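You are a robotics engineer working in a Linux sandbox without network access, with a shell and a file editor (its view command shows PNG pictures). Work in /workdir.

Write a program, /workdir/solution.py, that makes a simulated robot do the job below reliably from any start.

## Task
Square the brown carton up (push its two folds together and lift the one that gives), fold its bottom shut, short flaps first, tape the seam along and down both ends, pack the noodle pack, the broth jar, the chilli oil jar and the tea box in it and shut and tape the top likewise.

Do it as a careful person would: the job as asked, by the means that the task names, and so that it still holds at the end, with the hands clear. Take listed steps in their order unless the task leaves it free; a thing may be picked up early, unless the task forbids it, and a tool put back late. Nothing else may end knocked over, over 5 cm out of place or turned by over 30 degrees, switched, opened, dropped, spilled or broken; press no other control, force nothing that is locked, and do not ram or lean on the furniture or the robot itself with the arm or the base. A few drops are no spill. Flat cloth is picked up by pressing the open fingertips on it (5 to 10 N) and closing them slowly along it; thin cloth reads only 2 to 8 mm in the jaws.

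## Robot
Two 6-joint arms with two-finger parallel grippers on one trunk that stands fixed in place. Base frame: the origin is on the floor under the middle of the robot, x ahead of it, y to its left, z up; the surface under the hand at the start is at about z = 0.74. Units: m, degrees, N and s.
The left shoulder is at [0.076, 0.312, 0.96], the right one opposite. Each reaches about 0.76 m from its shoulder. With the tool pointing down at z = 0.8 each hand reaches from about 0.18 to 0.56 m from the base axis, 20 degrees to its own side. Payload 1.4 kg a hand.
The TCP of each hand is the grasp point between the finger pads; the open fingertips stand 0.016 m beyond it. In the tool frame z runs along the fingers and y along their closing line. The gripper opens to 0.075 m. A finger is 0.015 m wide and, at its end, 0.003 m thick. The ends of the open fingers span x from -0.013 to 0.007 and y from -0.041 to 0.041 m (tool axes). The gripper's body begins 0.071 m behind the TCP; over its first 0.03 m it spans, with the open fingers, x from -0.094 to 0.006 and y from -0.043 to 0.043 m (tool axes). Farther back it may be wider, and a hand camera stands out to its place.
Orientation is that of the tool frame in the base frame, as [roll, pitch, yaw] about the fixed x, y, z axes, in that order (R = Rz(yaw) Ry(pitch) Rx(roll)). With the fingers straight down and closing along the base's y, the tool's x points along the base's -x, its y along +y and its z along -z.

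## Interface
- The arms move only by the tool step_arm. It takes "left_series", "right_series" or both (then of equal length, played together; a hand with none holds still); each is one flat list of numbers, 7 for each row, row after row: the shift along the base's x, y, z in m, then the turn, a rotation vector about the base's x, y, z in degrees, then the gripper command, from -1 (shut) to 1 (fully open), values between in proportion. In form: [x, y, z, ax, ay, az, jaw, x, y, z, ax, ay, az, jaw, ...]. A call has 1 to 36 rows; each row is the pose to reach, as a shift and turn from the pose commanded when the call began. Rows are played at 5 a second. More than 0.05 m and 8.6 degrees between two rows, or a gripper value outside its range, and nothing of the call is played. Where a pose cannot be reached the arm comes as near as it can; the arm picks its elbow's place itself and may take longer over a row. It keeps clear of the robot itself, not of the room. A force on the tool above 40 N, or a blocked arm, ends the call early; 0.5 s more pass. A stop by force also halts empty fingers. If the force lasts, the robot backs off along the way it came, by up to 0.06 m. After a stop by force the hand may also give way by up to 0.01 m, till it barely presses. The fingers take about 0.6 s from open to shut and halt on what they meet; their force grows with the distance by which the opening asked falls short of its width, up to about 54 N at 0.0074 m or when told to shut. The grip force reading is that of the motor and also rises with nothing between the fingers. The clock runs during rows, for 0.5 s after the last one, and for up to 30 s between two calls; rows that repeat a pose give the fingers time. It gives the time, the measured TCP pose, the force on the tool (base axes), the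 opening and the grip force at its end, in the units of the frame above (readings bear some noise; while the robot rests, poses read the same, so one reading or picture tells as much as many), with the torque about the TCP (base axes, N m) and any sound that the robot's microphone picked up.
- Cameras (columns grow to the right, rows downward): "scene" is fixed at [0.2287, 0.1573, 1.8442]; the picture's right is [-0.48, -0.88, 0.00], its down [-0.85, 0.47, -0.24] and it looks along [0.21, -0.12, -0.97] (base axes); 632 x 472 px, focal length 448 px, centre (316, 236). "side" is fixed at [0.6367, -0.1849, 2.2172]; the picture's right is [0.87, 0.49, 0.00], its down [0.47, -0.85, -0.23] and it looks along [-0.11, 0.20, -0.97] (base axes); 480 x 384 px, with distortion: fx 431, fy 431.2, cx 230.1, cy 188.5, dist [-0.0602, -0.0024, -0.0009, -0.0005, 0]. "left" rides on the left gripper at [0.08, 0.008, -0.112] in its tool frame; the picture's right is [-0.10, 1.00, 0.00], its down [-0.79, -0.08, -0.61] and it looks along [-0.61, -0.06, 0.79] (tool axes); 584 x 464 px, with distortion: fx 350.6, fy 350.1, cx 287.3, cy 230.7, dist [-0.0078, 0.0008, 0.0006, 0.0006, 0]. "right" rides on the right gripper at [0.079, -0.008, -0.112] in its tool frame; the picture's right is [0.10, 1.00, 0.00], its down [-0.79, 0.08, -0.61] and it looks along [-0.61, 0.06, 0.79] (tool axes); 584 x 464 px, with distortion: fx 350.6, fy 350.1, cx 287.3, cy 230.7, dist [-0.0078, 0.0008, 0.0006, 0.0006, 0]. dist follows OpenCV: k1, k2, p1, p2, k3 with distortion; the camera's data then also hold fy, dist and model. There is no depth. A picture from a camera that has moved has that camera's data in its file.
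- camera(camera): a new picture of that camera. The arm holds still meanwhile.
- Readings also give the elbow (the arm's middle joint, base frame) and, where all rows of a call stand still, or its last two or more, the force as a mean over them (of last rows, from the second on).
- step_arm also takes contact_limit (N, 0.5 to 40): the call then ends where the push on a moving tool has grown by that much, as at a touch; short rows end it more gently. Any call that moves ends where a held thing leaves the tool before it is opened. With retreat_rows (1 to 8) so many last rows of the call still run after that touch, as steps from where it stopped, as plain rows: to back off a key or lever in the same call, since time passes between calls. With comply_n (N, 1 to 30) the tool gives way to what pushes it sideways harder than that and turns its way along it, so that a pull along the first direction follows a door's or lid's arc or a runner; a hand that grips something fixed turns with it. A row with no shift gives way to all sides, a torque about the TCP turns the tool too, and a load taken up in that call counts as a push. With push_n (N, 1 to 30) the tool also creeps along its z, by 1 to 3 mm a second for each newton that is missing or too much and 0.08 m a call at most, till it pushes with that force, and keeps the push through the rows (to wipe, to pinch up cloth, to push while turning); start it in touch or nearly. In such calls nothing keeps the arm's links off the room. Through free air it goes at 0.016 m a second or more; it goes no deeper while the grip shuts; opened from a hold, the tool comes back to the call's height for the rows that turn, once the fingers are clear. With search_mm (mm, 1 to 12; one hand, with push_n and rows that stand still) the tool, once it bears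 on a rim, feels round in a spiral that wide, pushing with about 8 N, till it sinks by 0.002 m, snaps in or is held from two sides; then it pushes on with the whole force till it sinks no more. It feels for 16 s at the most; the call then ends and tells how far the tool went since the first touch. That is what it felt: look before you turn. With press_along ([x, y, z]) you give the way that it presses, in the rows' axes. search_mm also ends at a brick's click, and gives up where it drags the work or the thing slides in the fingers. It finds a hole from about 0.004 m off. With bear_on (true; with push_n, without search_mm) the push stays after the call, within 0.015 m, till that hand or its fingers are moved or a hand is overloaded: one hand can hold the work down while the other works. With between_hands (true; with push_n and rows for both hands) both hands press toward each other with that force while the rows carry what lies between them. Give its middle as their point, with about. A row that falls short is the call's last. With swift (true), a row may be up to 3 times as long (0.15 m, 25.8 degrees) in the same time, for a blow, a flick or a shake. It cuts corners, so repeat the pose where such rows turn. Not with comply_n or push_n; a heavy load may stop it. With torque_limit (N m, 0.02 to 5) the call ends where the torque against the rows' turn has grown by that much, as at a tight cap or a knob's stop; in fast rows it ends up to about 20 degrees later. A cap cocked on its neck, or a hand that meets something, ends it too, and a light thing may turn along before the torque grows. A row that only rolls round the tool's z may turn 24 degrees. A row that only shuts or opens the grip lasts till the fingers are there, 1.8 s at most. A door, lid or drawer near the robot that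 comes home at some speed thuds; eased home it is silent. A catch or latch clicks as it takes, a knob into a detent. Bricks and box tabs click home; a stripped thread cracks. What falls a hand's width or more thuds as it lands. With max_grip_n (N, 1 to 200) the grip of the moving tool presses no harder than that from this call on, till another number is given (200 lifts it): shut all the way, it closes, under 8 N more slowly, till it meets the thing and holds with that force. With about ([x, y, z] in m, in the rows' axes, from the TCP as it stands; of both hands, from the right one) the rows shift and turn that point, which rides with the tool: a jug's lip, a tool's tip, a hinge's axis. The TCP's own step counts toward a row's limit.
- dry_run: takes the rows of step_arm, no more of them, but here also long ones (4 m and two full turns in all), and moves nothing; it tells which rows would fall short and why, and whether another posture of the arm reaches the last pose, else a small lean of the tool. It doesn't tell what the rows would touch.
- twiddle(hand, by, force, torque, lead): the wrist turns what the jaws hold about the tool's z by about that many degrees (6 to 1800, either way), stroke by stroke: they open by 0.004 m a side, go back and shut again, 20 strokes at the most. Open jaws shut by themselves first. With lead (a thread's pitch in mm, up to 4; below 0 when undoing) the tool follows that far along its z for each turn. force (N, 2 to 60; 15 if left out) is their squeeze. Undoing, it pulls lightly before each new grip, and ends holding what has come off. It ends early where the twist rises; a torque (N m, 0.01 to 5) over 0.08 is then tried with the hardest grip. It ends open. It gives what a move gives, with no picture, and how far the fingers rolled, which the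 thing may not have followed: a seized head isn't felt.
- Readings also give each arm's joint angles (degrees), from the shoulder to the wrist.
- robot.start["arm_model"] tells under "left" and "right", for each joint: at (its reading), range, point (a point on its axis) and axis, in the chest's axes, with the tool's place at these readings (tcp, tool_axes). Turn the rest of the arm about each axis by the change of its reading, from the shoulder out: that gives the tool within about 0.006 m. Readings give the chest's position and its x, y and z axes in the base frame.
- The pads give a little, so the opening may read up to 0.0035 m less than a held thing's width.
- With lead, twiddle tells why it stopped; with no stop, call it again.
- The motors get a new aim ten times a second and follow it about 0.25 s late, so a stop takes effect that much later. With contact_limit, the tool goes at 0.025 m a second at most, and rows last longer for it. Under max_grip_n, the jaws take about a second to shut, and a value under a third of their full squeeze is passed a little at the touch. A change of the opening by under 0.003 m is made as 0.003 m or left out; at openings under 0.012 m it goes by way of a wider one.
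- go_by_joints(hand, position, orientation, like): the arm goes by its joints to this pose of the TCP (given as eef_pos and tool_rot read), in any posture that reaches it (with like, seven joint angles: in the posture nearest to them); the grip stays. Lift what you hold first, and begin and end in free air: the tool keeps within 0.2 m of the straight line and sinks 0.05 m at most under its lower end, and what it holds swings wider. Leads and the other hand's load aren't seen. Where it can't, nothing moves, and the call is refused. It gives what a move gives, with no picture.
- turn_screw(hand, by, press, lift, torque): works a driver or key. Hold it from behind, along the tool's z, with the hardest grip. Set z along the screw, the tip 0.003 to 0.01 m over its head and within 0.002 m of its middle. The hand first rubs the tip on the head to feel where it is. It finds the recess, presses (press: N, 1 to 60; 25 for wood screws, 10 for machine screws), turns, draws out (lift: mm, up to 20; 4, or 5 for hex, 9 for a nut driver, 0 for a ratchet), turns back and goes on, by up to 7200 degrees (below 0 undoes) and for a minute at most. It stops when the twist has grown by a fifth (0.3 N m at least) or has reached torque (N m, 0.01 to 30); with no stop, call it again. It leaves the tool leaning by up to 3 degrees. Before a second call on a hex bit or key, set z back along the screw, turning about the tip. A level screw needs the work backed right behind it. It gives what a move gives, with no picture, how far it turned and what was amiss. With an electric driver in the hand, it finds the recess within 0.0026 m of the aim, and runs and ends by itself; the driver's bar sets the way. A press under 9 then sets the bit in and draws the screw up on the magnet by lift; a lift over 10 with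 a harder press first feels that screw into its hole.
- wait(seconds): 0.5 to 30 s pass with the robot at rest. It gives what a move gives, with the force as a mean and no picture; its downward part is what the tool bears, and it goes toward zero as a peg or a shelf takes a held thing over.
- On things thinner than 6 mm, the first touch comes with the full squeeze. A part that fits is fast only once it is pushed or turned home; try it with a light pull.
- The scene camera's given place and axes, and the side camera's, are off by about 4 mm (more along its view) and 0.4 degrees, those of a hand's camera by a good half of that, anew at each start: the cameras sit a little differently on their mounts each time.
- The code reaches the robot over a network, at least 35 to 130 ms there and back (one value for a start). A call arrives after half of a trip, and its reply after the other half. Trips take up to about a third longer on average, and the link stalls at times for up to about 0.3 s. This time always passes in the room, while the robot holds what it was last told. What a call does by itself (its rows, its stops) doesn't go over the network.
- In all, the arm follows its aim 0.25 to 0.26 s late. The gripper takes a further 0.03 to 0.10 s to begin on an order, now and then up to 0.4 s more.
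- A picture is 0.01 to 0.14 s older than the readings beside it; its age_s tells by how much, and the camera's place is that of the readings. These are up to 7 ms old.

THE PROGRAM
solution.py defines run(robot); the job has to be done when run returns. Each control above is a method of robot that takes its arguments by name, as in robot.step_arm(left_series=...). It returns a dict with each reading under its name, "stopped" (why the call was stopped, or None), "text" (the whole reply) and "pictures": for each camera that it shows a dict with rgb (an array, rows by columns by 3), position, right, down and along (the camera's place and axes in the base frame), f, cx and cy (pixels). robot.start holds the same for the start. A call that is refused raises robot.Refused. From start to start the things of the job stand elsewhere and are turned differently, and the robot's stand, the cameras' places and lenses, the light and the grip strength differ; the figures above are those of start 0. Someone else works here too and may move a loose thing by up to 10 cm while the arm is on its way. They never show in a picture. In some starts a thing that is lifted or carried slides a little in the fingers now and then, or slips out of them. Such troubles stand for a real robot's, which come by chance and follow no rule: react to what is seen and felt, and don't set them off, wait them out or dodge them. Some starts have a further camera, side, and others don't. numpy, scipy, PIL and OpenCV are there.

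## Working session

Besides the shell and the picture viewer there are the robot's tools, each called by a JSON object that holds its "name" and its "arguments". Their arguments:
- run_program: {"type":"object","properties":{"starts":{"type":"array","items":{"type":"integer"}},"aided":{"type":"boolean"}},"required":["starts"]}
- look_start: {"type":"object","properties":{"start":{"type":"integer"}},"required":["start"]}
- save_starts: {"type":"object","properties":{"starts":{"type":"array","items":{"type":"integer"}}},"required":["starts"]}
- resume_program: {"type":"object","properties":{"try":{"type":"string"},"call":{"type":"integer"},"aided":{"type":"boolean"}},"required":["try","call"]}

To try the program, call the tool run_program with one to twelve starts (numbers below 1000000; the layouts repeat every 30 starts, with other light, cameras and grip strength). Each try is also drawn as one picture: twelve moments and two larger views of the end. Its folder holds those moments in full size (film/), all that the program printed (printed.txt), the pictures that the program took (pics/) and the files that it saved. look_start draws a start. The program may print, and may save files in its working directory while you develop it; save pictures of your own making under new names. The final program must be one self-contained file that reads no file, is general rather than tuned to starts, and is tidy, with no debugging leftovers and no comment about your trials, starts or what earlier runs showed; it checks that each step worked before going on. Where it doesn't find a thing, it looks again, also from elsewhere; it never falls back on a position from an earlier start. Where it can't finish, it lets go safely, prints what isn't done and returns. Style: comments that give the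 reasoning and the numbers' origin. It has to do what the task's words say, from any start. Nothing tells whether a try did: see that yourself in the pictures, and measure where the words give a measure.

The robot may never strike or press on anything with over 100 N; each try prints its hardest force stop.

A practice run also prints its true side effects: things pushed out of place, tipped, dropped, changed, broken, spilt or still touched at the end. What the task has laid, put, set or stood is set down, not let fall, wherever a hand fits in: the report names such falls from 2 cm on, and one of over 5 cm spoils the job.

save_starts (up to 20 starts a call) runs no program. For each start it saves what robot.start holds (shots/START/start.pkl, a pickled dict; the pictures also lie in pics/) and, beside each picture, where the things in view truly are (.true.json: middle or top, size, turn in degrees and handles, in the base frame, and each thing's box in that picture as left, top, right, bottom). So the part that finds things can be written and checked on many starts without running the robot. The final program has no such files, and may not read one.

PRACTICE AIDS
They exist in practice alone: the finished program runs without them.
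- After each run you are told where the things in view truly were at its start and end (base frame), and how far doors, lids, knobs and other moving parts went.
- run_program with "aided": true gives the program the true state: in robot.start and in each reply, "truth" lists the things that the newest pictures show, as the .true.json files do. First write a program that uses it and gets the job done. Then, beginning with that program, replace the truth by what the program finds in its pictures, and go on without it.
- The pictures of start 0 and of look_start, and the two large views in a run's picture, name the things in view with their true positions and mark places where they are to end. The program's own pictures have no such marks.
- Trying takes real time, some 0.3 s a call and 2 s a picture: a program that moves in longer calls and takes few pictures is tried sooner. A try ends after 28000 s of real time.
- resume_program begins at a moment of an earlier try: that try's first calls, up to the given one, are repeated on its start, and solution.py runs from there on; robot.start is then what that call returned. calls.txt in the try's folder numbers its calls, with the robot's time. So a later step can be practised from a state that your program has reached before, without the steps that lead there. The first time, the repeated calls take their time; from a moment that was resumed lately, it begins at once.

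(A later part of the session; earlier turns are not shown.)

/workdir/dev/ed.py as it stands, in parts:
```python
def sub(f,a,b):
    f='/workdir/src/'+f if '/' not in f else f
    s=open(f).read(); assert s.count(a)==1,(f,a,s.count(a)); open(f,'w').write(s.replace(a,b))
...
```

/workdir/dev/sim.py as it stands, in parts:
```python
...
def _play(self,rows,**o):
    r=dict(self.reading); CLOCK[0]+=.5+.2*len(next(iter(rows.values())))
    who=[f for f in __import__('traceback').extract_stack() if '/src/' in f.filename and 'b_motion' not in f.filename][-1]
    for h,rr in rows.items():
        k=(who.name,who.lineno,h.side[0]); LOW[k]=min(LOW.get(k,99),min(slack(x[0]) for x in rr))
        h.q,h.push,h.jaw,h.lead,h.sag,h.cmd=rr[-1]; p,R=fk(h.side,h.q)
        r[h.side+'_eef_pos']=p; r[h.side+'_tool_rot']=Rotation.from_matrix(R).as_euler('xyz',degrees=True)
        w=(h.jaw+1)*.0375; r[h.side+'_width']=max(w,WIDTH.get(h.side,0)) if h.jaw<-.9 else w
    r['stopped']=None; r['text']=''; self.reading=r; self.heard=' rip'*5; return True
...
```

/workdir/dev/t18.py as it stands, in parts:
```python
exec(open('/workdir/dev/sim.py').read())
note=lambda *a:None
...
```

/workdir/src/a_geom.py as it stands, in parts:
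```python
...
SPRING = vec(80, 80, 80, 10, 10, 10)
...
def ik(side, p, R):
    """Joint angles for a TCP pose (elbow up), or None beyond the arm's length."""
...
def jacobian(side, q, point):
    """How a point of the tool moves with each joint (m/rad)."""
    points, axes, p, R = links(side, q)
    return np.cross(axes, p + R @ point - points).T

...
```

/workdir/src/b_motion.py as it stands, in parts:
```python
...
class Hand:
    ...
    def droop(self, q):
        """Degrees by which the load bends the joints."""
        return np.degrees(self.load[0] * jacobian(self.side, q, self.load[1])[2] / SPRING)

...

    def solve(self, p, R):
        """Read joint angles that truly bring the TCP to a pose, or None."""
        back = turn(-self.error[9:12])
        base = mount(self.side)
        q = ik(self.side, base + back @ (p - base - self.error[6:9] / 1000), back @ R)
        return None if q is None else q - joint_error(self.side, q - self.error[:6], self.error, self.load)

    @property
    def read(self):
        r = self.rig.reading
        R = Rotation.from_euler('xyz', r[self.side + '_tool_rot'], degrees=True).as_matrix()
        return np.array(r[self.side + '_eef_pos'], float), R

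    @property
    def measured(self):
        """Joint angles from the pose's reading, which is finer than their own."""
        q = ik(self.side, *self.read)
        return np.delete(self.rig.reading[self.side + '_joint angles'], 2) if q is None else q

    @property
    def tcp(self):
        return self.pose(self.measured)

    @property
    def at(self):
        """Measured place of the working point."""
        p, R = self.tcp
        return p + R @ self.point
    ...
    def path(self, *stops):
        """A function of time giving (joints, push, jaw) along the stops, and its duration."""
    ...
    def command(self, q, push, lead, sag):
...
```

```bash
cd /workdir && cat src/h_carton.py
```

```text
# ---------------------------------------------------------------- setting the carton up

# Where the arms have the most slack: to square the carton, to fold and pack it, and to tape it.
FLAT_AT, FOLD_AT, TAPE_AT = vec(0.42, 0, TABLE), vec(0.35, 0, TABLE), vec(0.48, -0.04, TABLE)
TAPE_YAW = 150                      # the seam then points just inside the left shoulder


def leaning(out, angle, camera=None):
    """Tool axes with the fingers pointing down and the hand leaning toward a level direction."""
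    return tool(-cosd(angle) * Z - sind(angle) * out, out if camera is None else camera)


def from_above(hand, p):
    """Tool axes as nearly upright as the reach to a point on the table allows."""
    back = level(mount(hand.side) - p)
    return leaning(unit(back), np.interp(norm(back), (0.4, 0.6), (5, 27)), -X)


def back_off(scene, shifts):
    """Hands that press on something ease off where they are, then move by given shifts."""
    scene.rig.go({h: [To(h.at, push=0 * Z, time=0.6), To(h.at + shift, speed=0.1)] for h, shift in shifts.items()})


def watch(scene, **free):
    """See where the carton is; its walls' angle and its flaps' may be left open by some degrees."""
    spread = scene.carton.spread.copy()
    spread[SHEAR], spread[BOTTOM:TOP], spread[TOP:] = (free.get(k, 0) for k in ('shear', 'bottom', 'top'))
    hands = [h for h in scene.hands if not h.held]
    try:
        return scene.locate(scene.carton, spread, hands)
    except Lost:
        scene.rest(*hands)
        scene.find([scene.carton], [scene.shoot(c) for c in scene.fixed], hands)
        return scene.locate(scene.carton, spread, hands)


def drag(scene):
    """Slide the flat carton under two fingertips to the middle, its bottom flaps toward the robot."""
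    carton, (left, right) = scene.carton, scene.hands
    spots = block(np.linspace(-0.15, 0.15, 11), np.linspace(-0.09, 0.09, 7), (0,))
    for _ in range(10):
        watch(scene)
        shift, twist = level(FLAT_AT - carton.centre), wrap(-90 - carton.yaw)
        if norm(shift) < 0.028 and abs(twist) < 8:
            return
        # Only the middle has been cleared for swinging it round.
        twist = np.clip(twist, *vec(-1, 1) * (65 if norm(shift) < 0.04 else 10))
        tracks = np.array([level(carton.centre + k * shift, TABLE + 0.008) + spots @ Rz(carton.yaw + k * twist).T
                           for k in np.linspace(0, 1, 5)])
        # The tips grip card only when steep, so they go where they stay near their shoulders,
        # over the table, and far enough apart for the hands.
        far = [np.linalg.norm(tracks[..., :2] - mount(h.side)[:2], axis=2).max(0).clip(0.45)
               + (0.28 - tracks[..., 0].min(0)).clip(0) * 9 for h in scene.hands]
        apart = (tracks[:, :, None, 1] - tracks[:, None, :, 1]).min(0)
        cost = np.maximum(far[0][:, None], far[1]) + 5 * (0.17 - apart).clip(0) - 0.2 * apart
        ways = {h: tracks[:, k] for h, k in zip(scene.hands, np.unravel_index(cost.argmin(), cost.shape))}
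        left.point = right.point = TIP
        scene.reach({h: (w[0] + 0.035 * Z, from_above(h, w[0])) for h, w in ways.items()}, jaw=-1)
        scene.rig.go({h: [To(w[0], speed=0.06), To(push=-7 * Z)] for h, w in ways.items()}, rest=0)
        # Pressed with 7 N, it takes 2.5 N to slide.
        time = max(0.3, *(norm(w[1] - w[0]) / 0.07 for w in ways.values()))
        scene.rig.go({h: [To(b, from_above(h, b), push=-7 * Z + 2.5 * (b - a) / (norm(b - a) + 0.001), time=time)
                          for a, b in zip(w, w[1:])] for h, w in ways.items()})
        scene.rig.insist()
        back_off(scene, {h: 0.07 * Z + 0.04 * h.sign * Y for h in scene.hands})
        carton.put(carton.centre + shift, carton.yaw + twist)
    raise Stuck('the flat carton cannot be brought to the middle')


def open_out(scene, height):
    """Push the flat carton's folds together and lift the right one; False if it did not give.

    The right tip meets its fold at a height over the table, on the upper of the two layers.
    The creases spring back by about 47 degrees, so the walls go on to 135.
    """
    carton, rig, (left, right) = scene.carton, scene.rig, scene.hands
    u, v = Rz(carton.yaw)[:, :2].T
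    middle, out = level(carton.centre), {left: -u, right: u}
    folds = {h: middle + (LONG + SHORT) / 2 * out[h] for h in out}
    left.point = right.point = TIP
    scene.reach({h: (level(folds[h] + 0.025 * out[h], TABLE + 0.035),
                     tool(-sind(50) * out[h] + 0.1 * v - cosd(50) * Z, -v)) for h in out}, jaw=-1)
    rig.go({h: [To(level(h.aim, TABLE - 0.002), push=-2 * Z, speed=0.04)] for h in out}, rest=0.4)
    if max(abs(h.at[2] - TABLE) for h in out) > 0.018:
        back_off(scene, {h: 0.06 * Z for h in out})
        return False                # a tip has come down on something
    z, lift = {left: left.at[2] + 0.002, right: right.at[2] + height}, dict.fromkeys(out, 0)
    rig.go({h: [To(level(folds[h] + 0.012 * out[h], z[h]), push=0 * Z)] for h in out})
    rig.settle(left, right, within=0.001)
    # Only a light touch leaves the tips free to be brought to their heights.
    for force in (2, 2, 2, 4, 9):
        rig.go({h: [To(level(folds[h], z[h]), push=lift[h] * Z - force * out[h], time=0.8)] for h in out}, rest=0.4)
        folds = {h: h.at for h in out}
        lift = {h: lift[h] + np.clip(250 * (z[h] - h.at[2]), -1, 1) for h in out}
        note('tips', force, *[f'{1000*(h.at[2]-z[h]):.1f}' for h in out])
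    corner, hinge = left.at, right.at - SHORT * u

    def arc(angle):
        return hinge + (SHORT - 0.005) * (cosd(angle) * u + sind(angle) * Z) + 0.005 * cosd(min(angle, 90)) * u
    # Nearly flat, the push has next to no lever, so it starts hard and eases as the walls rise.
    steps = ((0, 21), (3, 21), (7, 20), (14, 17), (22, 12), (30, 9))
    done = rig.go({left: [To(corner, push=force * u + (lift[left] - angle / 15) * Z, time=1.2) for angle, force in steps],
                   right: [To(arc(angle), push=lift[right] * Z - force * u, time=1.2) for angle, force in steps]}, rest=0.4)
    # The fold goes round the lower hinge. Were the carton lifted flat, it would be 10 mm farther out.
    radius = norm(cross(right.at - hinge - (left.at - corner) @ u * u, v))
    note('radius', 1000*radius, 1000*(right.at-hinge), 1000*(left.at-corner), cstate())
    if not done or not -0.012 < radius - SHORT < 0.005:
        rig.go({left: [To(left.at, push=0 * Z, time=1.5)], right: [To(right.at, push=-u, time=1), To(arc(5) + 0.01 * u, push=0 * Z, speed=0.06)]})
        back_off(scene, {h: 0.06 * Z + 0.04 * out[h] for h in out})
        return False
    rig.go({left: [To(push=4 * u - 2 * Z, time=1.2), To(push=2 * u - 2 * Z)],
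            right: [To(arc(42), push=-4 * u, time=1.2)]
            + [To(arc(a), push=-2 * (sind(a) * u - cosd(a) * Z), speed=0.07) for a in range(55, 136, 10)]})
    rig.wait(12)                    # the creases creep for about 10 s
    right.go(*[To(arc(a), push=0 * Z, speed=0.05) for a in range(125, 64, -10)])
    back_off(scene, {h: 0.06 * out[h] + 0.04 * Z for h in out})
    carton.state[SHEAR] = 88
    carton.put(hinge - LONG / 2 * u, carton.yaw)
    return True


def square_up(scene):
    carton = scene.carton
    for height in (0.007, 0.008, 0.006, 0.009, 0.007, 0.005):
        drag(scene)
        if open_out(scene, height):
            watch(scene, shear=15)
            if carton.state[SHEAR] > 70:
                return
            break
        scene.rest()
        scene.review()
        clear_away(scene)
    raise Stuck('the carton does not open out')


def stand_up(scene):
    """Pinch the upper bottom flap and swing the tube onto its top end."""
    carton, (left, right) = scene.carton, scene.hands

    def pinch(frame, pitch):
        # The fingers slant in from the right, which keeps the wrist clear of its ends.
        return frame @ tool(cosd(35) * (Ry(-pitch) @ -Z) + sind(35) * Y, -Y)
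    frame = Rz(carton.yaw + 90)
    top = carton.centre + frame @ vec(0, -SHORT / 2 * cosd(carton.state[SHEAR]), HALF[0])
    p, R = top + frame @ vec(-HINGE[0] - 0.05, -0.02, 0.015), pinch(frame, 65)
    right.point = TCP
    scene.travel({left: resting(left), right: right.joints(p - 0.06 * R[:, 2], R)}, jaw=1)
    right.go(To(p, speed=0.06))
    scene.rig.settle(right)
    right.go(To(jaw=-1, time=1), rest=0.6, max_grip_n=20)
    end = FOLD_AT + vec(HALF[0], -0.02, 0.208)
    # It rolls over its far edge, and goes sideways only once it hangs: a drag would shear it.
    aside = p[1] + 0.005 - end[1]
    right.go(*[To(end + vec(x, y, z), pinch(np.eye(3), pitch), speed=0.08, spin=25) for pitch, x, y, z in (
        (45, -0.035, aside, 0.012), (20, -0.015, aside, 0.04), (0, 0, aside, 0.03), (-3, 0, 0, 0.02))],
        To(end - 0.003 * Z, push=-2 * Z, speed=0.03), rest=0.4)
    right.go(To(right.at, push=0 * Z), To(jaw=opening(0.04), time=0.8), To(right.at - 0.06 * right.R[:, 2], speed=0.08))
    carton.posture = 'bottom up'
    carton.put(FOLD_AT, -90)
    watch(scene, shear=15, bottom=4)


# ---------------------------------------------------------------- the standing carton


def seam(carton):
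    """The level directions along the seam, to the left, and across it, away from the robot."""
    along = Rz(wrap(carton.yaw - 90, 180) + 90) @ X
    return along, cross(along, Z)


def cage(scene, place, yaw, diagonal=None):
    """Take two opposite corners between the open fingers and slide the carton to a place.

    Yaw is the seam's heading there. The left hand takes the far corner if the diagonal is 1 and
    the near one if it is -1; by default, that which keeps the hands most nearly side by side.
    """
    carton, rig = scene.carton, scene.rig
    start, first = level(carton.centre), heading(seam(carton)[0])
    diagonal = diagonal or (1 if first + yaw > 180 else -1)
    # The tips go 20 mm under the walls' top, and the hands lean enough to clear standing flaps.
    z, width = carton.centre[2] + HINGE[1] - 0.02, 0.055

    def hold(hand, k, gap=0.0, skew=0.0):
        now = first + k * (yaw - first)
        frame = Rz(now) @ np.diag([hand.sign, -hand.sign * diagonal, 1])
        # The wrists have slack only when they lean to their own sides, however the corner faces.
        slant = np.clip(diagonal * (now - 90 - 8 * hand.sign), 21, 65)
        corner = frame @ vec(HALF[1] + skew, HALF[0], 0)
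        p = corner + frame @ vec(gap - width / 2 * sind(slant), gap - width / 2 * cosd(slant), 0)
        return (level(start + k * (place - start) + p, z), leaning(frame @ Rz(slant) @ X, 49),
                -2.5 * unit(corner))
    # Where the walls are not yet square, the corners stand out along the seam.
    skew = SHORT / 2 * abs(cosd(carton.state[SHEAR]))
    for hand in scene.hands:
        hand.point = TIP - 0.013 * X        # the fingertips' upper edge, which leads
    scene.reach({h: hold(h, 0, 0.02, skew)[:2] for h in scene.hands}, jaw=opening(width))
    rig.go({h: [To(hold(h, 0, 0, skew)[0], speed=0.05), To(*hold(h, 0), time=1)] for h in scene.hands}, rest=0.4)
    time = max(0.2, norm(level(place - start)) / 0.07 / 4, abs(yaw - first) / 20 / 4)
    rig.go({h: [To(*hold(h, k), time=time) for k in (0.25, 0.5, 0.75, 1)] for h in scene.hands}, rest=0.4)
    rig.insist()
    back_off(scene, {h: hold(h, 1, 0.025)[0] - hold(h, 1)[0] + 0.015 * Z for h in scene.hands})
    carton.put(place, carton.yaw + yaw - first)


def bring(scene, place, yaw):
    """Slide the standing carton until it is seen at a place, with its seam at a heading."""
    carton = scene.carton
    for tolerance in (1, 1, 1.3, 1.6):
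        watch(scene)
        twist = yaw - heading(seam(carton)[0])
        if norm(level(carton.centre - place)) < 0.02 * tolerance and abs(twist) < 4.5 * tolerance:
            return
        cage(scene, place, yaw + np.clip(twist / 2, -2, 2))        # it trails the hands by 0 to 4 degrees
    raise Stuck('the carton cannot be brought into place')


def quarter_turn(scene):
    """Clasp the carton by its end walls, lift it, roll the wrists and set it on its next face.

    The tips have friction only within 15 degrees of square to the wall. So flat, the hands clear
    the table for a quarter of a turn.
    """
    carton, rig = scene.carton, scene.rig
    along, across = seam(carton)
    lying = carton.posture == 'lying'
    # Near its centre of weight, and just high enough for the hands' bodies.
    offset = 0.014 * across + 0.016 * Z if lying else -0.02 * Z
    start = carton.centre + offset
    end = level(FOLD_AT, TABLE + (HINGE[0] if lying else HALF[0])) + turn(-90 * along) @ offset

    def clasp(hand, share, z, roll, gap=0.0):
        out = hand.sign * unit(along + share * (Y - along))
        return (level(start + share * (end - start), z) + (HALF[1] + 0.002 + gap) * out,
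                leaning(out, np.interp(z, (start[2], 0.86), (78, 81)), Ry(roll) @ -X), -7.5 * out)
    scene.left.point = scene.right.point = TIP
    scene.reach({h: clasp(h, 0, start[2], 90, 0.03)[:2] for h in scene.hands}, jaw=-1)
    rig.go({h: [To(clasp(h, 0, start[2], 90)[0], speed=0.04), To(*clasp(h, 0, start[2], 90))] for h in scene.hands}, rest=0.4)
    # Its corners sweep 0.12 m round the tips.
    way = ((0.1, 0.875, 88), (0.5, 0.885, 45), (1, 0.86, 0), (1, end[2] - 0.003, -3))
    rig.go({h: [To(*clasp(h, *stop), speed=0.05, spin=30) for stop in way] for h in scene.hands}, rest=0.4)
    back_off(scene, {h: 0.04 * h.sign * Y + 0.01 * Z for h in scene.hands})
    carton.posture = 'upright' if lying else 'lying'
    carton.put(FOLD_AT, -90)


def upper_face(scene):
    """Colours at 12 places along the carton's upper face: near side, either side of the middle, far side."""
    carton, (along, across) = scene.carton, seam(scene.carton)
    middle = level(carton.centre, np.vstack(carton.parts())[:, 2].max() + 0.001)
    return scene.sight(middle + np.linspace(-0.095, 0.095, 12)[:, None, None] * along
                       + vec(-0.052, -0.008, 0.008, 0.052)[:, None] * across, 0.9)[0]


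def taped_share(face):
    """How much of a face's middle line is taped. Tape is more orange than card or, in its gloss, paler."""
    contrast = face[:, 1:3, None] - face[:, None, ::3]
    contrast[..., 2] = contrast[..., 2].clip(0)
    return np.mean(np.linalg.norm(contrast, axis=3).min(2).max(1) > 0.055)


def turn_over(scene):
    """Turn the taped carton onto its bottom. Its outline is alike either way up, but its inside is shaded."""
    carton = scene.carton
    scene.review()
    clear_away(scene)
    bring(scene, FOLD_AT, 90)
    light = np.median(upper_face(scene)[:, ::3, 2])
    for _ in range(6):
        quarter_turn(scene)
        watch(scene)
        face = upper_face(scene)
        shaded = np.median(face[..., 2]) < light - 0.15        # by about 0.3
        carton.posture = 'upright' if shaded else 'bottom up' if taped_share(face) > 0.5 else 'lying'
        note('face', carton.posture, light, np.median(face[..., 2]), taped_share(face))
        if shaded:
            return
        watch(scene) if carton.posture == 'lying' else bring(scene, FOLD_AT, 90)
    raise Stuck('the carton cannot be turned over')
```

```bash
cd /workdir && W=175 dev/nt 084_start6 tshorts tlongs | head -60; W=175 dev/nt 084_start4 tshorts tlongs | head -45
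```

```text
084_start6
== tshorts call 470 t=910 cpu=40
(472) upright [353, -1, -89, 90, 90, 90, 90, 90, 2, 61, 0, 62] shear 92 in [0.35, -0.004, 0.748] -88.0 fb=90 lb=90 lt=63 rb=90 rt=61 
(481) upright [350, 0, -64, 90, 90, 90, 90, 90, 2, 61, 0, 62] shear 92 in [0.348, 0.0, 0.748] -63.0 bb=90 lb=90 lt=63 rb=90 rt=61 
(488) heel |r [0.344 -0.054 0.822] e[-4 -4 -7] F[-0. 1. -0.9]
(488) upright [350, 0, -64, 90, 90, 90, 90, 90, 2, 61, 0, 62] shear 92 in [0.348, 0.0, 0.748] -63.0 bb=90 fb=90 lb=90 lt=63 rt=97
(489) bar |r [0.32 -0.013 0.815] e[-6 -6 -6] F[0.4 0.1 -16.7]
(489) upright [350, 0, -64, 90, 90, 90, 90, 90, 2, 61, 0, 62] shear 92 in [0.347, 0.0, 0.748] -63.0 bb=90 fb=90 lb=90 lt=96 rb=90 rt=104
[-4.5 -3.3 0. ] [0.3 5.7 -6.5] [3.6 1.7 -16.5] [-4.2 -5.9 -6.4] 92 in [0.347, 0.0, 0.748] -63.0 bb=90 fb=90 ft=10 lb=90 lt=96 rb=90 rt=104
[-4.9 -5. 0. ] [3.6 7. -5.3] [3.5 1.7 -16.5] [-4.2 -5.9 -6.5] 92 in [0.347, 0.0, 0.748] -63.0 bb=90 fb=90 ft=12 lb=90 lt=97 rb=90 rt=104
[-6. -6.4 0.4] [3.3 3.5 -3.8] [3.5 1.6 -16.4] [-4.2 -5.9 -6.6] 92 in [0.347, 0.0, 0.748] -63.0 bb=90 fb=90 ft=15 lb=90 lt=97 rb=90 rt=104
[-6. -2.9 -0.9] [-8.2 -16. 11.5] [3.4 1.5 -16.4] [-4.1 -5.8 -6.6] 92 in [0.347, 0.0, 0.748] -63.0 bb=90 fb=90 ft=31 lb=90 lt=97 rb=90 rt=104
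[-0.5 1.5 0.2] [-36.6 -8.5 -3.1] [3.4 1.3 -16.2] [-4.3 -5.7 -6.9] 92 in [0.347, 0.0, 0.748] -63.0 bb=90 fb=90 ft=14 lb=90 lt=97 rb=90 rt=104
5:5.4/4,-17 7:6.5/4,-16 11:8.0/4,-16 27:6.3/4,-16 60:-0.3/4,-16
(495) far 0 |l [0.34 0.026 0.875] e[-37 -9 -3] F[-0.5 1.5 0.2] |r [0.322 -0.013 0.814] e[-4 -6 -7] F[3.4 1.3 -16.2]
(495) upright [350, 0, -64, 90, 90, 90, 90, 90, 2, 61, 0, 62] shear 92 in [0.347, 0.0, 0.748] -63.0 bb=90 fb=90 ft=14 lb=90 lt=97 rb=90 rt=104
(496) upright [350, 0, -64, 90, 90, 90, 90, 90, 2, 61, 0, 62] shear 92 in [0.348, 0.0, 0.748] -63.0 bb=90 fb=90 ft=14 lb=90 lt=98 rb=90 rt=104
(499) upright [325, -22, -72, 90, 90, 90, 90, 90, 14, 62, 21, 58] shear 92 bb=90 bt=-4 fb=90 ft=13 lb=90 lt=67 rt=87 
(501) upright [325, -22, -72, 90, 90, 90, 90, 90, 14, 62, 21, 58] shear 92 bb=90 bt=-4 fb=90 ft=13 lb=90 lt=67 rt=87 
(514) upright [344, -7, -56, 90, 90, 90, 90, 90, 14, 62, 21, 58] shear 92 in [0.342, -0.006, 0.748] -56.0 bb=90 fb=90 ft=13 lt=67 rt=87 
(524) upright [346, -3, -58, 90, 90, 90, 90, 90, 14, 62, 21, 58] shear 92 in [0.346, -0.006, 0.748] -58.0 bb=90 fb=90 ft=13 lb=90 lt=67 rt=87 
(536) upright [347, -3, -60, 90, 90, 90, 90, 90, 14, 62, 21, 58] shear 92 in [0.346, -0.006, 0.748] -60.0 bb=90 fb=90 ft=13 lb=90 lt=67 rb=90 rt=87 
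(541) heel |r [0.344 -0.057 0.823] e[-4 -5 -6] F[0.1 1.4 -1.3]
(541) upright [347, -3, -60, 90, 90, 90, 90, 90, 14, 62, 21, 58] shear 92 in [0.346, -0.006, 0.748] -60.0 bb=90 fb=90 ft=13 lb=90 lt=67 rb=90 rt=96
(542) bar |r [0.318 -0.019 0.816] e[-7 -7 -5] F[0.6 0.9 -17.5]
(542) upright [347, -3, -60, 90, 90, 90, 90, 90, 14, 62, 21, 58] shear 92 in [0.337, -0.002, 0.748] -53.0 bb=90 fb=90 ft=13 lb=90 lt=94 rb=90 rt=104
[-2.1 -1.5 -0.6] [-15.2 -3.2 -0.7] [3.7 3. -17.4] [-5.2 -7.4 -5.8] 92 in [0.337, -0.002, 0.748] -53.0 bb=90 fb=90 ft=22 lb=90 lt=95 rb=90 rt=104
[-2.3 -2. -1.8] [2.7 0.6 2. ] [4.3 3.4 -17.5] [-5.1 -7.6 -5.8] 92 in [0.337, -0.002, 0.748] -53.0 bb=90 fb=90 ft=25 lb=90 lt=95 rb=90 rt=104
[-3.2 -1.8 -2.3] [4.5 -1.9 2.2] [4.9 3.8 -17.5] [-4.8 -7.7 -5.8] 92 in [0.337, -0.002, 0.748] -53.0 bb=90 fb=90 ft=27 lb=90 lt=95 rb=90 rt=104
[-4.4 -0.9 -2.8] [6.3 -3.4 3.1] [5.4 4.1 -17.4] [-4.4 -7.7 -6. ] 92 in [0.337, -0.002, 0.748] -53.0 bb=90 fb=90 ft=29 lb=90 lt=95 rb=90 rt=104
[-5.8 0.6 -3. ] [5.9 -3.8 2.4] [5.9 4.3 -17.3] [-4.3 -7.7 -6.1] 92 in [0.337, -0.002, 0.748] -53.0 bb=90 fb=90 ft=31 lb=90 lt=95 rb=90 rt=104
[-6.9 1.1 -3.7] [3. -1. 1.] [6.3 4.6 -17.3] [-3.9 -7.9 -6.2] 92 in [0.337, -0.002, 0.748] -53.0 bb=90 fb=90 ft=36 lb=90 lt=95 rb=90 rt=104
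[-7. 0.5 -5.1] [3.8 0.8 2.2] [6.7 4.8 -17.3] [-3.9 -7.8 -6.2] 92 in [0.337, -0.002, 0.748] -53.0 bb=90 fb=90 ft=39 lb=90 lt=95 rb=90 rt=104
[-7.7 0.6 -6.1] [0.2 0.8 -0.8] [7.1 5. -17.2] [-3.8 -7.7 -6.3] 92 in [0.337, -0.002, 0.748] -53.0 bb=90 fb=90 ft=44 lb=90 lt=96 rb=90 rt=105
21:2.6/5,-17 23:3.5/5,-17 26:4.3/6,-17 29:5.1/7,-17 32:5.6/7,-17 38:6.6/8,-17 42:7.7/8,-17 47:8.8/9,-17
(551) far 47 |l [0.36 0.039 0.871] e[0 1 -1] F[-7.7 0.6 -6.1] |r [0.321 -0.019 0.815] e[-4 -8 -6] F[7.1 5. -17.2]
(551) upright [347, -3, -60, 90, 90, 90, 90, 90, 14, 62, 21, 58] shear 92 in [0.337, -0.002, 0.748] -53.0 bb=90 fb=90 ft=44 lb=90 lt=96 rb=90 rt=105
(552) hop |l [0.359 0.039 0.871] e[-1 0 0] F[-4.5 0.3 -3.9] |r [0.343 -0.089 0.821] e[-9 -7 -8] F[0.7 0.5 -13.1]
(552) upright [347, -3, -60, 90, 90, 90, 90, 90, 14, 62, 21, 58] shear 92 in [0.336, -0.002, 0.748] -53.0 bb=90 fb=90 ft=45 lb=90 lt=84 rb=90 rt=104
[-6.7 0.6 -6.4] [-8. -0.2 -0.8] [2.4 0.8 -12.7] [-8.4 -5.9 -8.4] 92 in [0.33, -0.004, 0.748] -50.0 bb=90 fb=90 ft=54 lb=90 lt=85 rb=90 rt=104
[-5.1 1.8 -7.5] [-4.2 -2.5 1.3] [2.9 0.7 -12.5] [-8.3 -5.1 -8.5] 92 in [0.33, -0.004, 0.748] -50.0 bb=90 fb=90 ft=66 lb=90 lt=87 rb=90 rt=104
[-3.4 3. -8.8] [-2.1 -3.5 3.1] [3.1 0.5 -12.3] [-7.3 -4.1 -8.4] 92 in [0.33, -0.004, 0.748] -50.0 bb=90 fb=90 ft=78 lb=90 lt=88 rb=90 rt=104
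[-1. 1.4 -11.1] [-5.9 3.8 -0.9] [3.1 0.3 -12.2] [-6.2 -3.4 -8.4] 92 in [0.33, -0.004, 0.748] -50.0 bb=90 fb=90 ft=90 lb=90 lt=90 rb=90 rt=104
60:8.3/2,-13 71:8.3/3,-12 82:8.9/3,-12 91:11.1/3,-12
(558) far 91 |l [0.329 0.056 0.837] e[-4 4 -1] F[-0.2 -0.5 -15.9] |r [0.346 -0.084 0.821] e[-6 -3 -8] F[3.1 0.2 -12.1]
(558) upright [347, -3, -60, 90, 90, 90, 90, 90, 14, 62, 21, 58] shear 92 in [0.33, -0.004, 0.748] -50.0 bb=90 fb=90 ft=90 lb=90 lt=90 rb=90 rt=104
[4. 3.5 1.5] [-8.5 -19.2 -20.4] 92 in [0.33, -0.004, 0.748] -50.0 bb=90 bt=15 fb=90 ft=90 lb=90 lt=90 rb=90 rt=90
[7.7 7.4 -2.2] [3.9 4.7 11.8] 92 in [0.33, -0.004, 0.748] -50.0 bb=90 bt=23 fb=90 ft=90 lb=90 lt=90 rb=90 rt=90
[3.3 2.7 -0.3] [3.4 7.3 3.1] 92 in [0.33, -0.004, 0.748] -50.0 bb=90 bt=40 fb=90 ft=90 lb=90 lt=90 rb=90 rt=90
[4.9 0.1 -1. ] [-9.3 16.2 5.3] 92 in [0.33, -0.004, 0.748] -50.0 bb=90 bt=48 fb=90 ft=90 lb=90 lt=90 rb=90 rt=90
[3.7 -1.9 -1.2] [3.7 8.8 7. ] 92 in [0.33, -0.004, 0.748] -50.0 bb=90 bt=57 fb=90 ft=90 lb=90 lt=90 rb=90 rt=90
[0.2 -2.3 -1.6] [19. 2.5 12.1] 92 in [0.33, -0.004, 0.748] -50.0 bb=90 bt=34 fb=90 ft=90 lb=90 lt=90 rb=90 rt=90
[-0.7 -3.3 -3.4] [12.7 12.9 16.3] 92 in [0.33, -0.004, 0.748] -50.0 bb=90 bt=37 fb=90 ft=90 lb=90 lt=90 rb=90 rt=90
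[-1.6 -5.4 -5.3] [10.5 14.9 15.8] 92 in [0.33, -0.004, 0.748] -50.0 bb=90 bt=40 fb=90 ft=90 lb=90 lt=90 rb=90 rt=90
[-1.6 -6.8 -8.3] [9.5 15.3 16.6] 92 in [0.33, -0.004, 0.748] -50.0 bb=90 bt=42 fb=90 ft=90 lb=90 lt=90 rb=90 rt=90
[-1.4 -6.7 -8.5] [10.2 16.1 16.6] 92 in [0.33, -0.004, 0.748] -50.0 bb=90 bt=44 fb=90 ft=90 lb=90 lt=90 rb=90 rt=90
[-1.3 -6.8 -8.7] [10.8 16.9 17.1] 92 in [0.33, -0.004, 0.748] -50.0 bb=90 bt=45 fb=90 ft=90 lb=90 lt=90 rb=90 rt=90
[-1.3 -6.9 -8.6] [10.9 16.9 17. ] 92 in [0.33, -0.004, 0.748] -50.0 bb=90 bt=45 fb=90 ft=90 lb=90 lt=90 rb=90 rt=90
[-1.3 -7. -8.5] [11.2 16.8 16.9] 92 in [0.33, -0.004, 0.748] -50.0 bb=90 bt=45 fb=90 ft=90 lb=90 lt=90 rb=90 rt=90
-5:5.3 12:10.6 30:3.8 41:3.9 53:2.3 64:1.1 69:2.4 73:3.9 75:6.7 76:7.2 77:7.4 77:7.4 77:7.3
084_start4
== tshorts call 507 t=931 cpu=48
(509) upright [354, -1, -90, 90, 90, 90, 90, 90, 3, 60, -1, 61] shear 92 in [0.358, 0.0, 0.748] -90.0 bb=90 lb=90 lt=63 rb=90 rt=62 
(518) upright [346, 5, -64, 90, 90, 90, 90, 90, 3, 60, -1, 61] shear 92 in [0.35, 0.003, 0.748] -63.0 bb=90 fb=90 lb=90 lt=63 rb=90 rt=62 
(523) heel |r [0.34 -0.047 0.821] e[-3 -3 -8] F[-0.2 -0.3 0.3]
(523) upright [346, 5, -64, 90, 90, 90, 90, 90, 3, 60, -1, 61] shear 92 in [0.35, 0.003, 0.748] -63.0 bb=90 fb=90 lb=90 lt=63 rb=90 rt=100
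(524) bar |r [0.32 -0.007 0.814] e[-2 -5 -7] F[-0.1 -0.1 -16.2]
(524) upright [346, 5, -64, 90, 90, 90, 90, 90, 3, 60, -1, 61] shear 92 in [0.35, 0.004, 0.748] -64.0 bb=90 fb=90 lb=90 lt=100 rb=90 rt=105
[-4.5 -2.8 -0.3] [0. 3.4 -4.2] [3.2 1.4 -15.9] [-1.1 -4.8 -7.1] 92 in [0.35, 0.004, 0.748] -64.0 bb=90 fb=90 ft=10 lb=90 lt=101 rb=90 rt=105
[-5.1 -4.6 -1.4] [5.9 5.9 -2.1] [2.8 1.1 -15.8] [-1.3 -4.8 -7.3] 92 in [0.35, 0.004, 0.748] -63.0 bb=90 fb=90 ft=13 lb=90 lt=101 rb=90 rt=105
[-6.3 -6.1 -1.9] [4.1 3.2 -2.1] [2.4 1. -15.8] [-1.4 -5. -7.4] 92 in [0.35, 0.004, 0.748] -63.0 bb=90 fb=90 ft=19 lb=90 lt=101 rb=90 rt=105
[-7. -4.2 -1.8] [5.3 -3.4 -0.3] [2.1 0.7 -15.8] [-1.7 -5. -7.4] 92 in [0.35, 0.004, 0.748] -63.0 bb=90 fb=90 ft=28 lb=90 lt=101 rb=90 rt=105
[-6.3 -1.4 -2.1] [-3.4 -6.6 1.7] [1.8 0.5 -15.7] [-1.8 -4.8 -7.5] 92 in [0.35, 0.004, 0.748] -63.0 bb=90 fb=90 ft=43 lb=90 lt=102 rb=90 rt=105
[-5.2 0.4 -4. ] [-4.1 -6.7 5.8] [1.6 0.4 -15.7] [-1.9 -4.9 -7.6] 92 in [0.35, 0.004, 0.748] -63.0 bb=90 fb=90 ft=50 lb=90 lt=102 rb=90 rt=105
10:5.2/4,-16 14:6.8/3,-16 20:8.5/3,-16 28:8.0/2,-16 42:6.0/2,-16 49:6.0/2,-16
(531) far 49 |l [0.357 0.038 0.877] e[-4 -7 6] F[-5.2 0.4 -4. ] |r [0.321 -0.007 0.813] e[-2 -5 -8] F[1.6 0.4 -15.7]
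(531) upright [346, 5, -64, 90, 90, 90, 90, 90, 3, 60, -1, 61] shear 92 in [0.35, 0.004, 0.748] -63.0 bb=90 fb=90 ft=50 lb=90 lt=102 rb=90 rt=105
(532) hop |l [0.358 0.038 0.878] e[1 0 1] F[-3.3 0.3 -2.7] |r [0.338 -0.077 0.82 ] e[-7 -4 -9] F[0.6 -1.1 -12.3]
(532) upright [346, 5, -64, 90, 90, 90, 90, 90, 3, 60, -1, 61] shear 92 in [0.35, 0.004, 0.748] -63.0 bb=90 fb=90 ft=50 lb=90 lt=85 rb=90 rt=105
[-4.5 0.5 -5.2] [-4.6 -2.8 3.6] [1.9 -1.4 -11.6] [-1.2 -0.2 -9. ] 92 in [0.35, 0.004, 0.748] -63.0 bb=90 fb=90 ft=62 lb=90 lt=87 rb=90 rt=105
[-2.8 1.5 -6.2] [-5.4 -2.4 1.2] [1.1 -1.9 -11.5] [-1.4 -0.2 -9.1] 92 in [0.35, 0.004, 0.748] -63.0 bb=90 fb=90 ft=76 lb=90 lt=88 rb=90 rt=105
[0.3 -1.3 -10.1] [-12.7 3.6 0.5] [0.3 -2. -11.7] [-1.8 -0.7 -9. ] 92 in [0.35, 0.004, 0.748] -63.0 bb=90 fb=90 ft=90 lb=90 lt=90 rb=90 rt=105
62:6.4/1,-12 76:6.4/0,-12 90:10.1/-1,-12
(537) far 90 |l [0.334 0.063 0.838] e[-2 2 0] F[1. -2.8 -14.5] |r [0.343 -0.074 0.82 ] e[-2 -1 -9] F[0.3 -2. -11.7]
(537) upright [346, 5, -64, 90, 90, 90, 90, 90, 3, 60, -1, 61] shear 92 in [0.35, 0.004, 0.748] -63.0 bb=90 fb=90 ft=90 lb=90 lt=90 rb=90 rt=105
[2.2 0.7 1.5] [-2.5 -2.3 -5.2] 92 in [0.35, 0.003, 0.748] -63.0 bb=90 bt=12 fb=90 ft=90 lb=90 lt=90 rb=90 rt=90
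[3.8 2.3 -1. ] [0.3 -0.5 2.4] 92 in [0.35, 0.003, 0.748] -63.0 bb=90 bt=24 fb=90 ft=90 lb=90 lt=90 rb=90 rt=90
[4. -0.1 -0.7] [-5.2 10.6 2.2] 92 in [0.35, 0.003, 0.748] -63.0 bb=90 bt=35 fb=90 ft=90 lb=90 lt=90 rb=90 rt=90
[4.1 -2.4 -0.9] [-2.6 11.8 5.3] 92 in [0.35, 0.003, 0.748] -63.0 bb=90 bt=46 fb=90 ft=90 lb=90 lt=90 rb=90 rt=90
[3. -3.1 -1.5] [6.3 4.8 6.5] 92 in [0.35, 0.003, 0.748] -63.0 bb=90 bt=59 fb=90 ft=90 lb=90 lt=90 rb=90 rt=90
[1.4 -3.1 -2. ] [9.9 1.5 6.5] 92 in [0.35, 0.003, 0.748] -63.0 bb=90 bt=70 fb=90 ft=90 lb=90 lt=90 rb=90 rt=90
[0.5 -2.3 -3.6] [8.9 1. 6.9] 92 in [0.35, 0.003, 0.748] -63.0 bb=90 bt=79 fb=90 ft=90 lb=90 lt=90 rb=90 rt=90
[-1.5 -3. -2.8] [8.9 1.6 4.1] 92 in [0.35, 0.003, 0.748] -63.0 bb=90 bt=84 fb=90 ft=90 lb=90 lt=90 rb=90 rt=90
12:1.9 25:4.4 37:3.3 49:2.5 61:1.9 72:1.8 80:3.4 86:2.6
(552) upright [346, 5, -64, 90, 90, 90, 90, 90, 90, 90, -1, 90] shear 92 in [0.35, 0.003, 0.748] -63.0 bb=90 bt=90 fb=90 ft=90 lb=90 lt=90 rb=90 rt=90
(555) upright [346, 4, -64, 90, 90, 90, 90, 90, 56, 89, 47, 88] shear 92 bb=90 bt=52 fb=90 ft=53 lt=88 rt=88 
```

```bash
cd /workdir && cat dev/ed.py && cat > /tmp/e.py <<'EOF'
import sys; sys.path.insert(0,'/workdir/dev')
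from ed import *
f='b_motion'
sub('src/b_motion.py','''    @property
    def force(self):
        """What the working point pushes with, from how far it lags behind its command."""
        q = self.measured
        J = jacobian(self.side, q, self.point)
        bend = np.radians(ik(self.side, *self.cmd) - q - self.lead - self.droop(q))
        return np.linalg.solve(J / SPRING @ J.T, J @ bend)
''','''    @property
    def give(self):
        """How far the working point gives way to a force, as a matrix in m/N."""
        J = jacobian(self.side, self.measured, self.point)
        return J / SPRING @ J.T

    @property
    def force(self):
        """What the working point pushes with, from how far it lags behind its command."""
        q = self.measured
        bend = np.radians(ik(self.side, *self.cmd) - q - self.lead - self.droop(q))
        return np.linalg.solve(self.give, jacobian(self.side, q, self.point) @ bend)
''')
EOF
python3 /tmp/e.py; W=150 dev/nt 084_start7 shorts longs | head -40
```

```text
def sub(f,a,b):
    f='/workdir/src/'+f if '/' not in f else f
    s=open(f).read(); assert s.count(a)==1,(f,a,s.count(a)); open(f,'w').write(s.replace(a,b))
def cut(f,a,b,new):
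    f='/workdir/src/'+f if '/' not in f else f
    s=open(f).read(); i=s.index(a); j=s.index(b,i+1) if b else len(s); open(f,'w').write(s[:i]+new+s[j:])
084_start7
== shorts call 155 t=339 cpu=23
(157) bottom up [346, 1, -97, 90, -2, 98, -2, 93, 0, 0, 0, 0] shear 92 in [0.347, -0.004, 0.896] -97.0 bb=-3 lb=99 rb=99 
 (165) STOP stopped in row 6 (left hand): the held thing left the tool; the commanded pose is now the measured one
(168) bottom up [482, -36, -35, 90, -2, 98, -2, 93, 0, 0, 0, 0] shear 87 in [0.48, -0.039, 0.896] -34.0 bb=-3 lb=99 rb=99 
(180) bottom up [484, -40, -30, 90, -2, 98, -2, 93, 0, 0, 0, 0] shear 87 in [0.482, -0.043, 0.896] -29.0 bb=-3 lb=99 rb=99 
[-2. -4.6 -0.9] [-3. 1.3 -2.4] [1. 3.2 -1.2] [9. 3.2 8.9] 87 in [0.483, -0.042, 0.897] -29.0 fb=18 lb=99 rb=99
[-2.1 -4.3 -0.7] [-3.3 0.2 -2.6] [0.3 3.1 -2.6] [6.3 0.9 6.2] 87 in [0.482, -0.043, 0.896] -29.0 fb=32 lb=99 rb=99
[-2. -4.1 -0.7] [-3.4 0.3 -2.6] [-0.2 2.8 -4. ] [5.6 0.8 5.9] 87 in [0.482, -0.043, 0.896] -29.0 fb=44 lb=99 rb=99
[-1.9 -3.9 -0.7] [-3.5 0.2 -2.6] [-0.8 2.5 -5.5] [5.5 0.5 5.8] 87 in [0.482, -0.043, 0.896] -29.0 fb=56 lb=99 rb=99
19:3.5/5,-1 34:3.8/5,-1 47:4.6/5,-1 58:5.6/4,-1
[-2.4 -3. -3.3] [2.9 -11.5 17.7] [1.5 2.2 -3.2] [4.4 6.3 10.2] 87 in [0.48, -0.042, 0.896] -30.0 bb=14 fb=34 ft=3 lb=99 rb=99
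[-1.6 -1.2 -5.8] [1.6 -12.2 15.4] [1.1 1.5 -2.5] [4.7 5.4 10.3] 87 in [0.48, -0.042, 0.896] -30.0 bb=34 fb=34 ft=3 lb=99 rb=99
[-0.9 1. -7.2] [1.8 -11.4 11.9] [0.7 0.9 -2. ] [4.8 5.5 10.8] 87 in [0.481, -0.04, 0.896] -30.0 bb=51 fb=31 lb=99 rb=99
[-2.5 3.2 -3.4] [-0.2 5.3 -14.1] [0.7 0.9 -2. ] [4.9 5.5 10.8] 88 in [0.483, -0.023, 0.896] -30.0 bb=84 bt=4 fb=27 lb=99 rb=99
[-1.3 1.2 -4.5] [-0.4 13.2 -0.7] [0.7 0.9 -2. ] [4.8 5.5 10.7] 88 in [0.483, -0.018, 0.896] -30.0 bb=91 bt=3 fb=27 lb=99 rb=99
23:4.8/3,-3 40:5.1/2,-2 54:5.6/1,-2 83:3.1/1,-2 91:4.5/1,-2
[0.2 0.2 -1.1] [4.9 7.9 5.5] 89 in [0.483, -0.018, 0.896] -30.0 bb=91 bt=3 fb=30 lb=99 rb=102
[0.9 -0.4 -2.8] [-2.3 6.3 7.6] 89 in [0.483, -0.018, 0.896] -30.0 bb=91 bt=3 fb=42 lb=99 rb=102
[2. -0.4 -4.9] [-4.9 3.2 6.9] 89 in [0.483, -0.018, 0.896] -30.0 bb=91 bt=3 fb=50 lb=99 rb=102
[4. -0.1 -8.8] [-9.8 4. 12.1] 89 in [0.484, -0.016, 0.896] -30.0 bb=91 bt=4 fb=51 lb=99 rb=102
[6.3 0.3 -13.8] [-8.1 4. 12. ] 89 in [0.486, -0.014, 0.896] -30.0 bb=91 bt=7 fb=51 ft=-4 lb=99 rb=102
[7.3 0.5 -16.5] [-6.8 4.4 13.2] 89 in [0.487, -0.012, 0.896] -30.0 bb=91 bt=8 fb=51 ft=-5 lb=99 rb=102
[7.4 0.8 -16.8] [-6.9 5.4 14.6] 89 in [0.487, -0.011, 0.896] -30.0 bb=91 bt=9 fb=51 ft=-6 lb=99 rb=102
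[7.3 1.1 -16.7] [-6.2 5.8 14.7] 89 in [0.488, -0.011, 0.896] -30.0 bb=91 bt=10 fb=51 ft=-7 lb=99 rb=102
[7.3 1.2 -16.7] [-6.1 6.6 15.2] 89 in [0.488, -0.01, 0.895] -30.0 bb=91 bt=10 fb=51 ft=-7 lb=99 rb=102
[7.2 1.3 -16.7] [-6.1 6.7 15.4] 89 in [0.488, -0.01, 0.895] -30.0 bb=91 bt=10 fb=51 ft=-7 lb=99 rb=102
[7.3 1.4 -16.7] [-6.1 6.8 15.4] 89 in [0.488, -0.01, 0.895] -30.0 bb=91 bt=10 fb=51 ft=-7 lb=99 rb=102
46:1.0 56:2.4 64:4.7 66:8.8 69:14.1 70:16.9 71:17.3 71:17.2 71:17.3 71:17.3 71:17.4
(212) bottom up [484, -40, -30, 90, -2, 98, -2, 93, 0, 0, 0, 0] shear 90 in [0.489, -0.013, 0.896] -30.0 bb=91 bt=8 fb=87 ft=-3 lb=100 rb=101
(215) bottom up [492, -14, -30, 90, 20, 100, 54, 96, 0, 0, 0, 0] shear 89 in [0.492, -0.016, 0.896] -30.0 bb=54 fb=46 lb=99 rb=99 
(217) bottom up [492, -14, -30, 90, 20, 100, 54, 96, 0, 0, 0, 0] shear 89 in [0.492, -0.016, 0.896] -30.0 bb=54 fb=46 lb=99 rb=99 
(227) bottom up [484, -38, -29, 90, 20, 100, 54, 96, 0, 0, 0, 0] shear 87 in [0.482, -0.04, 0.896] -29.0 bb=54 fb=46 lb=99 rb=99 
[-1. -0.2 0.8] [-18.9 -16.1 -4.7] [-1.5 -1.7 0.9] [10.5 16.5 13.5] 87 in [0.482, -0.04, 0.896] -29.0 bb=54 fb=46 lb=99 rb=99
[-0.1 0.9 0.7] [-17.3 -13.7 -5.1] [-0.6 -0.3 -1. ] [0.4 -0.4 6.6] 87 in [0.482, -0.04, 0.896] -29.0 bb=54 fb=47 lb=99 rb=99
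40:-2.3/1,1 59:0.6/-1,1
(236) bottom up [484, -38, -29, 90, 20, 100, 54, 96, 0, 0, 0, 0] shear 87 in [0.482, -0.04, 0.896] -29.0 bb=54 fb=47 lb=99 rb=99
(239) bottom up [487, -42, -30, 90, 24, 104, 37, 99, 0, 0, 0, 0] shear 87 in [0.482, -0.04, 0.896] -29.0 bb=54 fb=46 lb=99 rb=99 
(241) bottom up [487, -42, -30, 90, 24, 104, 37, 99, 0, 0, 0, 0] shear 87 in [0.482, -0.04, 0.896] -29.0 bb=54 fb=46 lb=99 rb=99 
[-1.1 -0.2 0.5] [-17.6 -16.9 -2.6] [-1.9 -1.8 1.1] [12.2 15.9 13.5] 87 in [0.482, -0.04, 0.896] -29.0 bb=54 fb=46 lb=99 rb=99
```

```bash
cd /workdir && for s in 4 6 8 9 10 11 14; do W=150 dev/nt 084_start$s shorts longs | grep -E '^\[' | sed -n '1p;5,8p' | sed -E 's/ [0-9]+ in \[([^]]*)\]/ \1/; s/lb=.*//' ; echo; done
```

```text
[-2.8 -3.1 0.7] [-3.4 -1.7 -7.1] [2.3 4.6 -0.9] [2.2 -2.4 -0.7] 0.484, -0.04, 0.897 -31.0 fb=15 
[-2.3 -2.8 0.5] [-1.1 2.1 -7.5] [1.7 4.7 -4.5] [-0.6 -1.8 -1.7] 0.486, -0.036, 0.896 -31.0 bt=4 fb=60 
[-2.9 -3.7 -0.4] [-0. -1.1 -2.1] [1.7 2.5 -1.5] [-2.4 0.7 -3.8] 0.484, -0.038, 0.897 -31.0 bb=10 fb=38 
[-2.9 -5.1 -1.9] [4.2 6.2 1.7] [1.7 2.4 -1.1] [-3.3 -0.5 -4.3] 0.482, -0.041, 0.897 -31.0 bb=13 fb=40 ft=3 
[-3.5 -6.8 -3.1] [4. 4.8 0.9] [2. 2.9 -1.4] [-3.5 -1.7 -4.8] 0.482, -0.042, 0.896 -31.0 bb=17 fb=41 ft=6 

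[-2.6 -3.6 0.2] [-2.4 -0.8 -5.2] [2.1 4.9 -0.3] [1.1 -4.4 -4.8] 0.474, -0.042, 0.897 -28.0 fb=14 
[-2.2 -3.3 -0. ] [-1. 1.2 -5. ] [1.1 5.6 -3.6] [-0.6 -2.2 -2.1] 0.475, -0.039, 0.896 -29.0 bt=3 fb=60 
[-2.5 -3.9 -0.6] [-1.8 -1.3 -1.8] [2.7 3.4 -2.9] [-2.2 2.4 1. ] 0.469, -0.042, 0.897 -28.0 bb=10 fb=39 
[-2.7 -5.2 -2. ] [5.8 6.3 1.8] [3.1 4.1 -3.3] [-2.5 1.2 0. ] 0.469, -0.045, 0.896 -29.0 bb=13 fb=42 ft=5 
[-2.8 -6.5 -3.6] [6. 6.3 3.5] [3.6 5. -3.9] [-2.8 0.4 -0.9] 0.469, -0.047, 0.896 -29.0 bb=16 fb=44 ft=6 

[-2.9 -3.7 0.6] [-1.3 0.6 -6.9] [2.3 4.7 -0.7] [0.7 -2.4 -2.3] 0.477, -0.039, 0.898 -30.0 fb=15 
[-2.5 -3. 0.6] [-0.5 1.6 -7.3] [1.4 4.6 -4.3] [-0.3 -1.9 -2.5] 0.477, -0.037, 0.896 -31.0 bt=3 fb=64 
[-2.5 -3.8 -0.6] [-2. -1.9 -1.6] [2.5 3.4 -3. ] [-1.4 2.4 2.1] 0.472, -0.04, 0.897 -30.0 bb=10 fb=42 
[-2.5 -5.5 -2.2] [5.3 8. 1.5] [2.8 3.8 -3.2] [-1.7 1.5 1.2] 0.472, -0.043, 0.896 -31.0 bb=13 fb=44 ft=5 
[-2.9 -7.2 -3.8] [3.6 4. 2.3] [3.1 4.5 -3.6] [-2.3 0.5 -0.1] 0.471, -0.045, 0.896 -31.0 bb=19 fb=47 ft=6 

[-2.9 -3.4 0.6] [-3. -0.3 -7.3] [2.2 4.3 -0.2] [-0. -2.5 -4.2] 0.483, -0.04, 0.897 -30.0 fb=14 
[-2.8 -3.7 0.4] [-1.1 2.5 -7.5] [1.2 4.9 -3.2] [-0.6 -2.2 -1.3] 0.484, -0.037, 0.896 -31.0 bt=4 fb=58 
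[-2.6 -4. -0.7] [-0.7 -0.5 -1.1] [1.7 2.1 -1.2] [-4.4 1.9 -4.9] 0.48, -0.037, 0.897 -30.0 bb=11 fb=37 
[-2.7 -5.3 -2.3] [4.8 5.9 1.9] [2. 2.5 -1.1] [-4.7 -0.8 -5.1] 0.479, -0.04, 0.897 -30.0 bb=14 fb=37 ft=4 
[-3.2 -6.5 -3.3] [3.4 2.4 1.8] [2.7 3.5 -1.8] [-5.2 -1.8 -5.7] 0.479, -0.042, 0.897 -30.0 bb=18 fb=39 ft=5 

[-2.5 -3.8 0.1] [-2.6 0.1 -5.6] [2.7 5.1 -1.1] [-0.4 -2.7 -2.1] 87 fb=15 
[-2.4 -3.5 -0.3] [-2.8 -2.7 -2.6] [2.8 3.8 -3.6] [-0.6 2.9 4.5] 87 bb=10 fb=41 ft=3 
[-2.1 -5.8 -2.4] [4.3 9.6 2.1] [3.3 4.8 -4.2] [-0.9 1.7 3.3] 87 bb=13 fb=42 ft=6 
[-2.4 -7.7 -4.1] [5.6 4.6 3.5] [4.2 6.3 -5.1] [-1.7 -0.2 1.4] 87 bb=15 fb=47 ft=7 
[-2.5 -7.5 -5.1] [3.3 0.2 3. ] [5. 7.8 -6.5] [-1.9 -0.1 1.2] 87 bb=28 fb=47 ft=7 

[-2.5 -3.1 0.5] [-4.6 -2.3 -6.7] [1.9 3.6 -0.4] [2.2 0.1 -0.2] 0.478, -0.038, 0.897 -31.0 fb=13 
[-4.1 -6.6 0.2] [-0.5 4.1 -6.9] [3.2 6.5 -2.3] [-1.4 -1.6 -5.1] 0.484, -0.03, 0.899 -31.0 bb=3 fb=40 
[-4.2 -6.8 0.2] [-0.7 3.5 -6.7] [3.3 6.8 -3.1] [-4.1 -4.5 -5.5] 0.484, -0.029, 0.896 -31.0 bb=3 bt=5 fb=51 
[-2.1 -3.7 0.1] [-6.1 -1.1 -6.3] [2.6 3.8 -2.4] [-3.1 -1.5 -3.9] 0.474, -0.038, 0.896 -26.0 bb=8 fb=32 
[-1.8 -5.6 -1.4] [1.5 8.1 -0.8] [3.1 4.7 -3.1] [-2.9 -2.4 -3.9] 0.475, -0.04, 0.896 -27.0 bb=11 fb=33 

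[-2.9 -2.8 0.7] [-3.4 -2.7 -6.3] [1.9 4.1 -0.8] [3.9 -0.8 1.8] 0.476, -0.047, 0.896 -31.0 fb=14 
[-4. -5.4 0.3] [0.3 2.7 -6.5] [2.5 6.1 -2.9] [-3.1 -4.5 -7. ] 0.48, -0.041, 0.897 -31.0 bt=5 fb=44 
[-4.1 -5.4 0.3] [0.1 2.4 -6.4] [3.1 6.8 -4.2] [-5.9 -6. -5. ] 0.479, -0.04, 0.896 -31.0 bt=5 fb=52 
[-2.6 -4. -0.3] [-2.4 0. -3.8] [1.8 2.5 -1.6] [-2.7 1.3 -3.3] 0.472, -0.045, 0.896 -28.0 bb=9 fb=32 
[-2.6 -5.5 -1.8] [3.9 6.8 0.7] [1.7 2.5 -1.2] [-2.8 -0.7 -4. ] 0.471, -0.048, 0.896 -28.0 bb=12 fb=34 ft=3 
```

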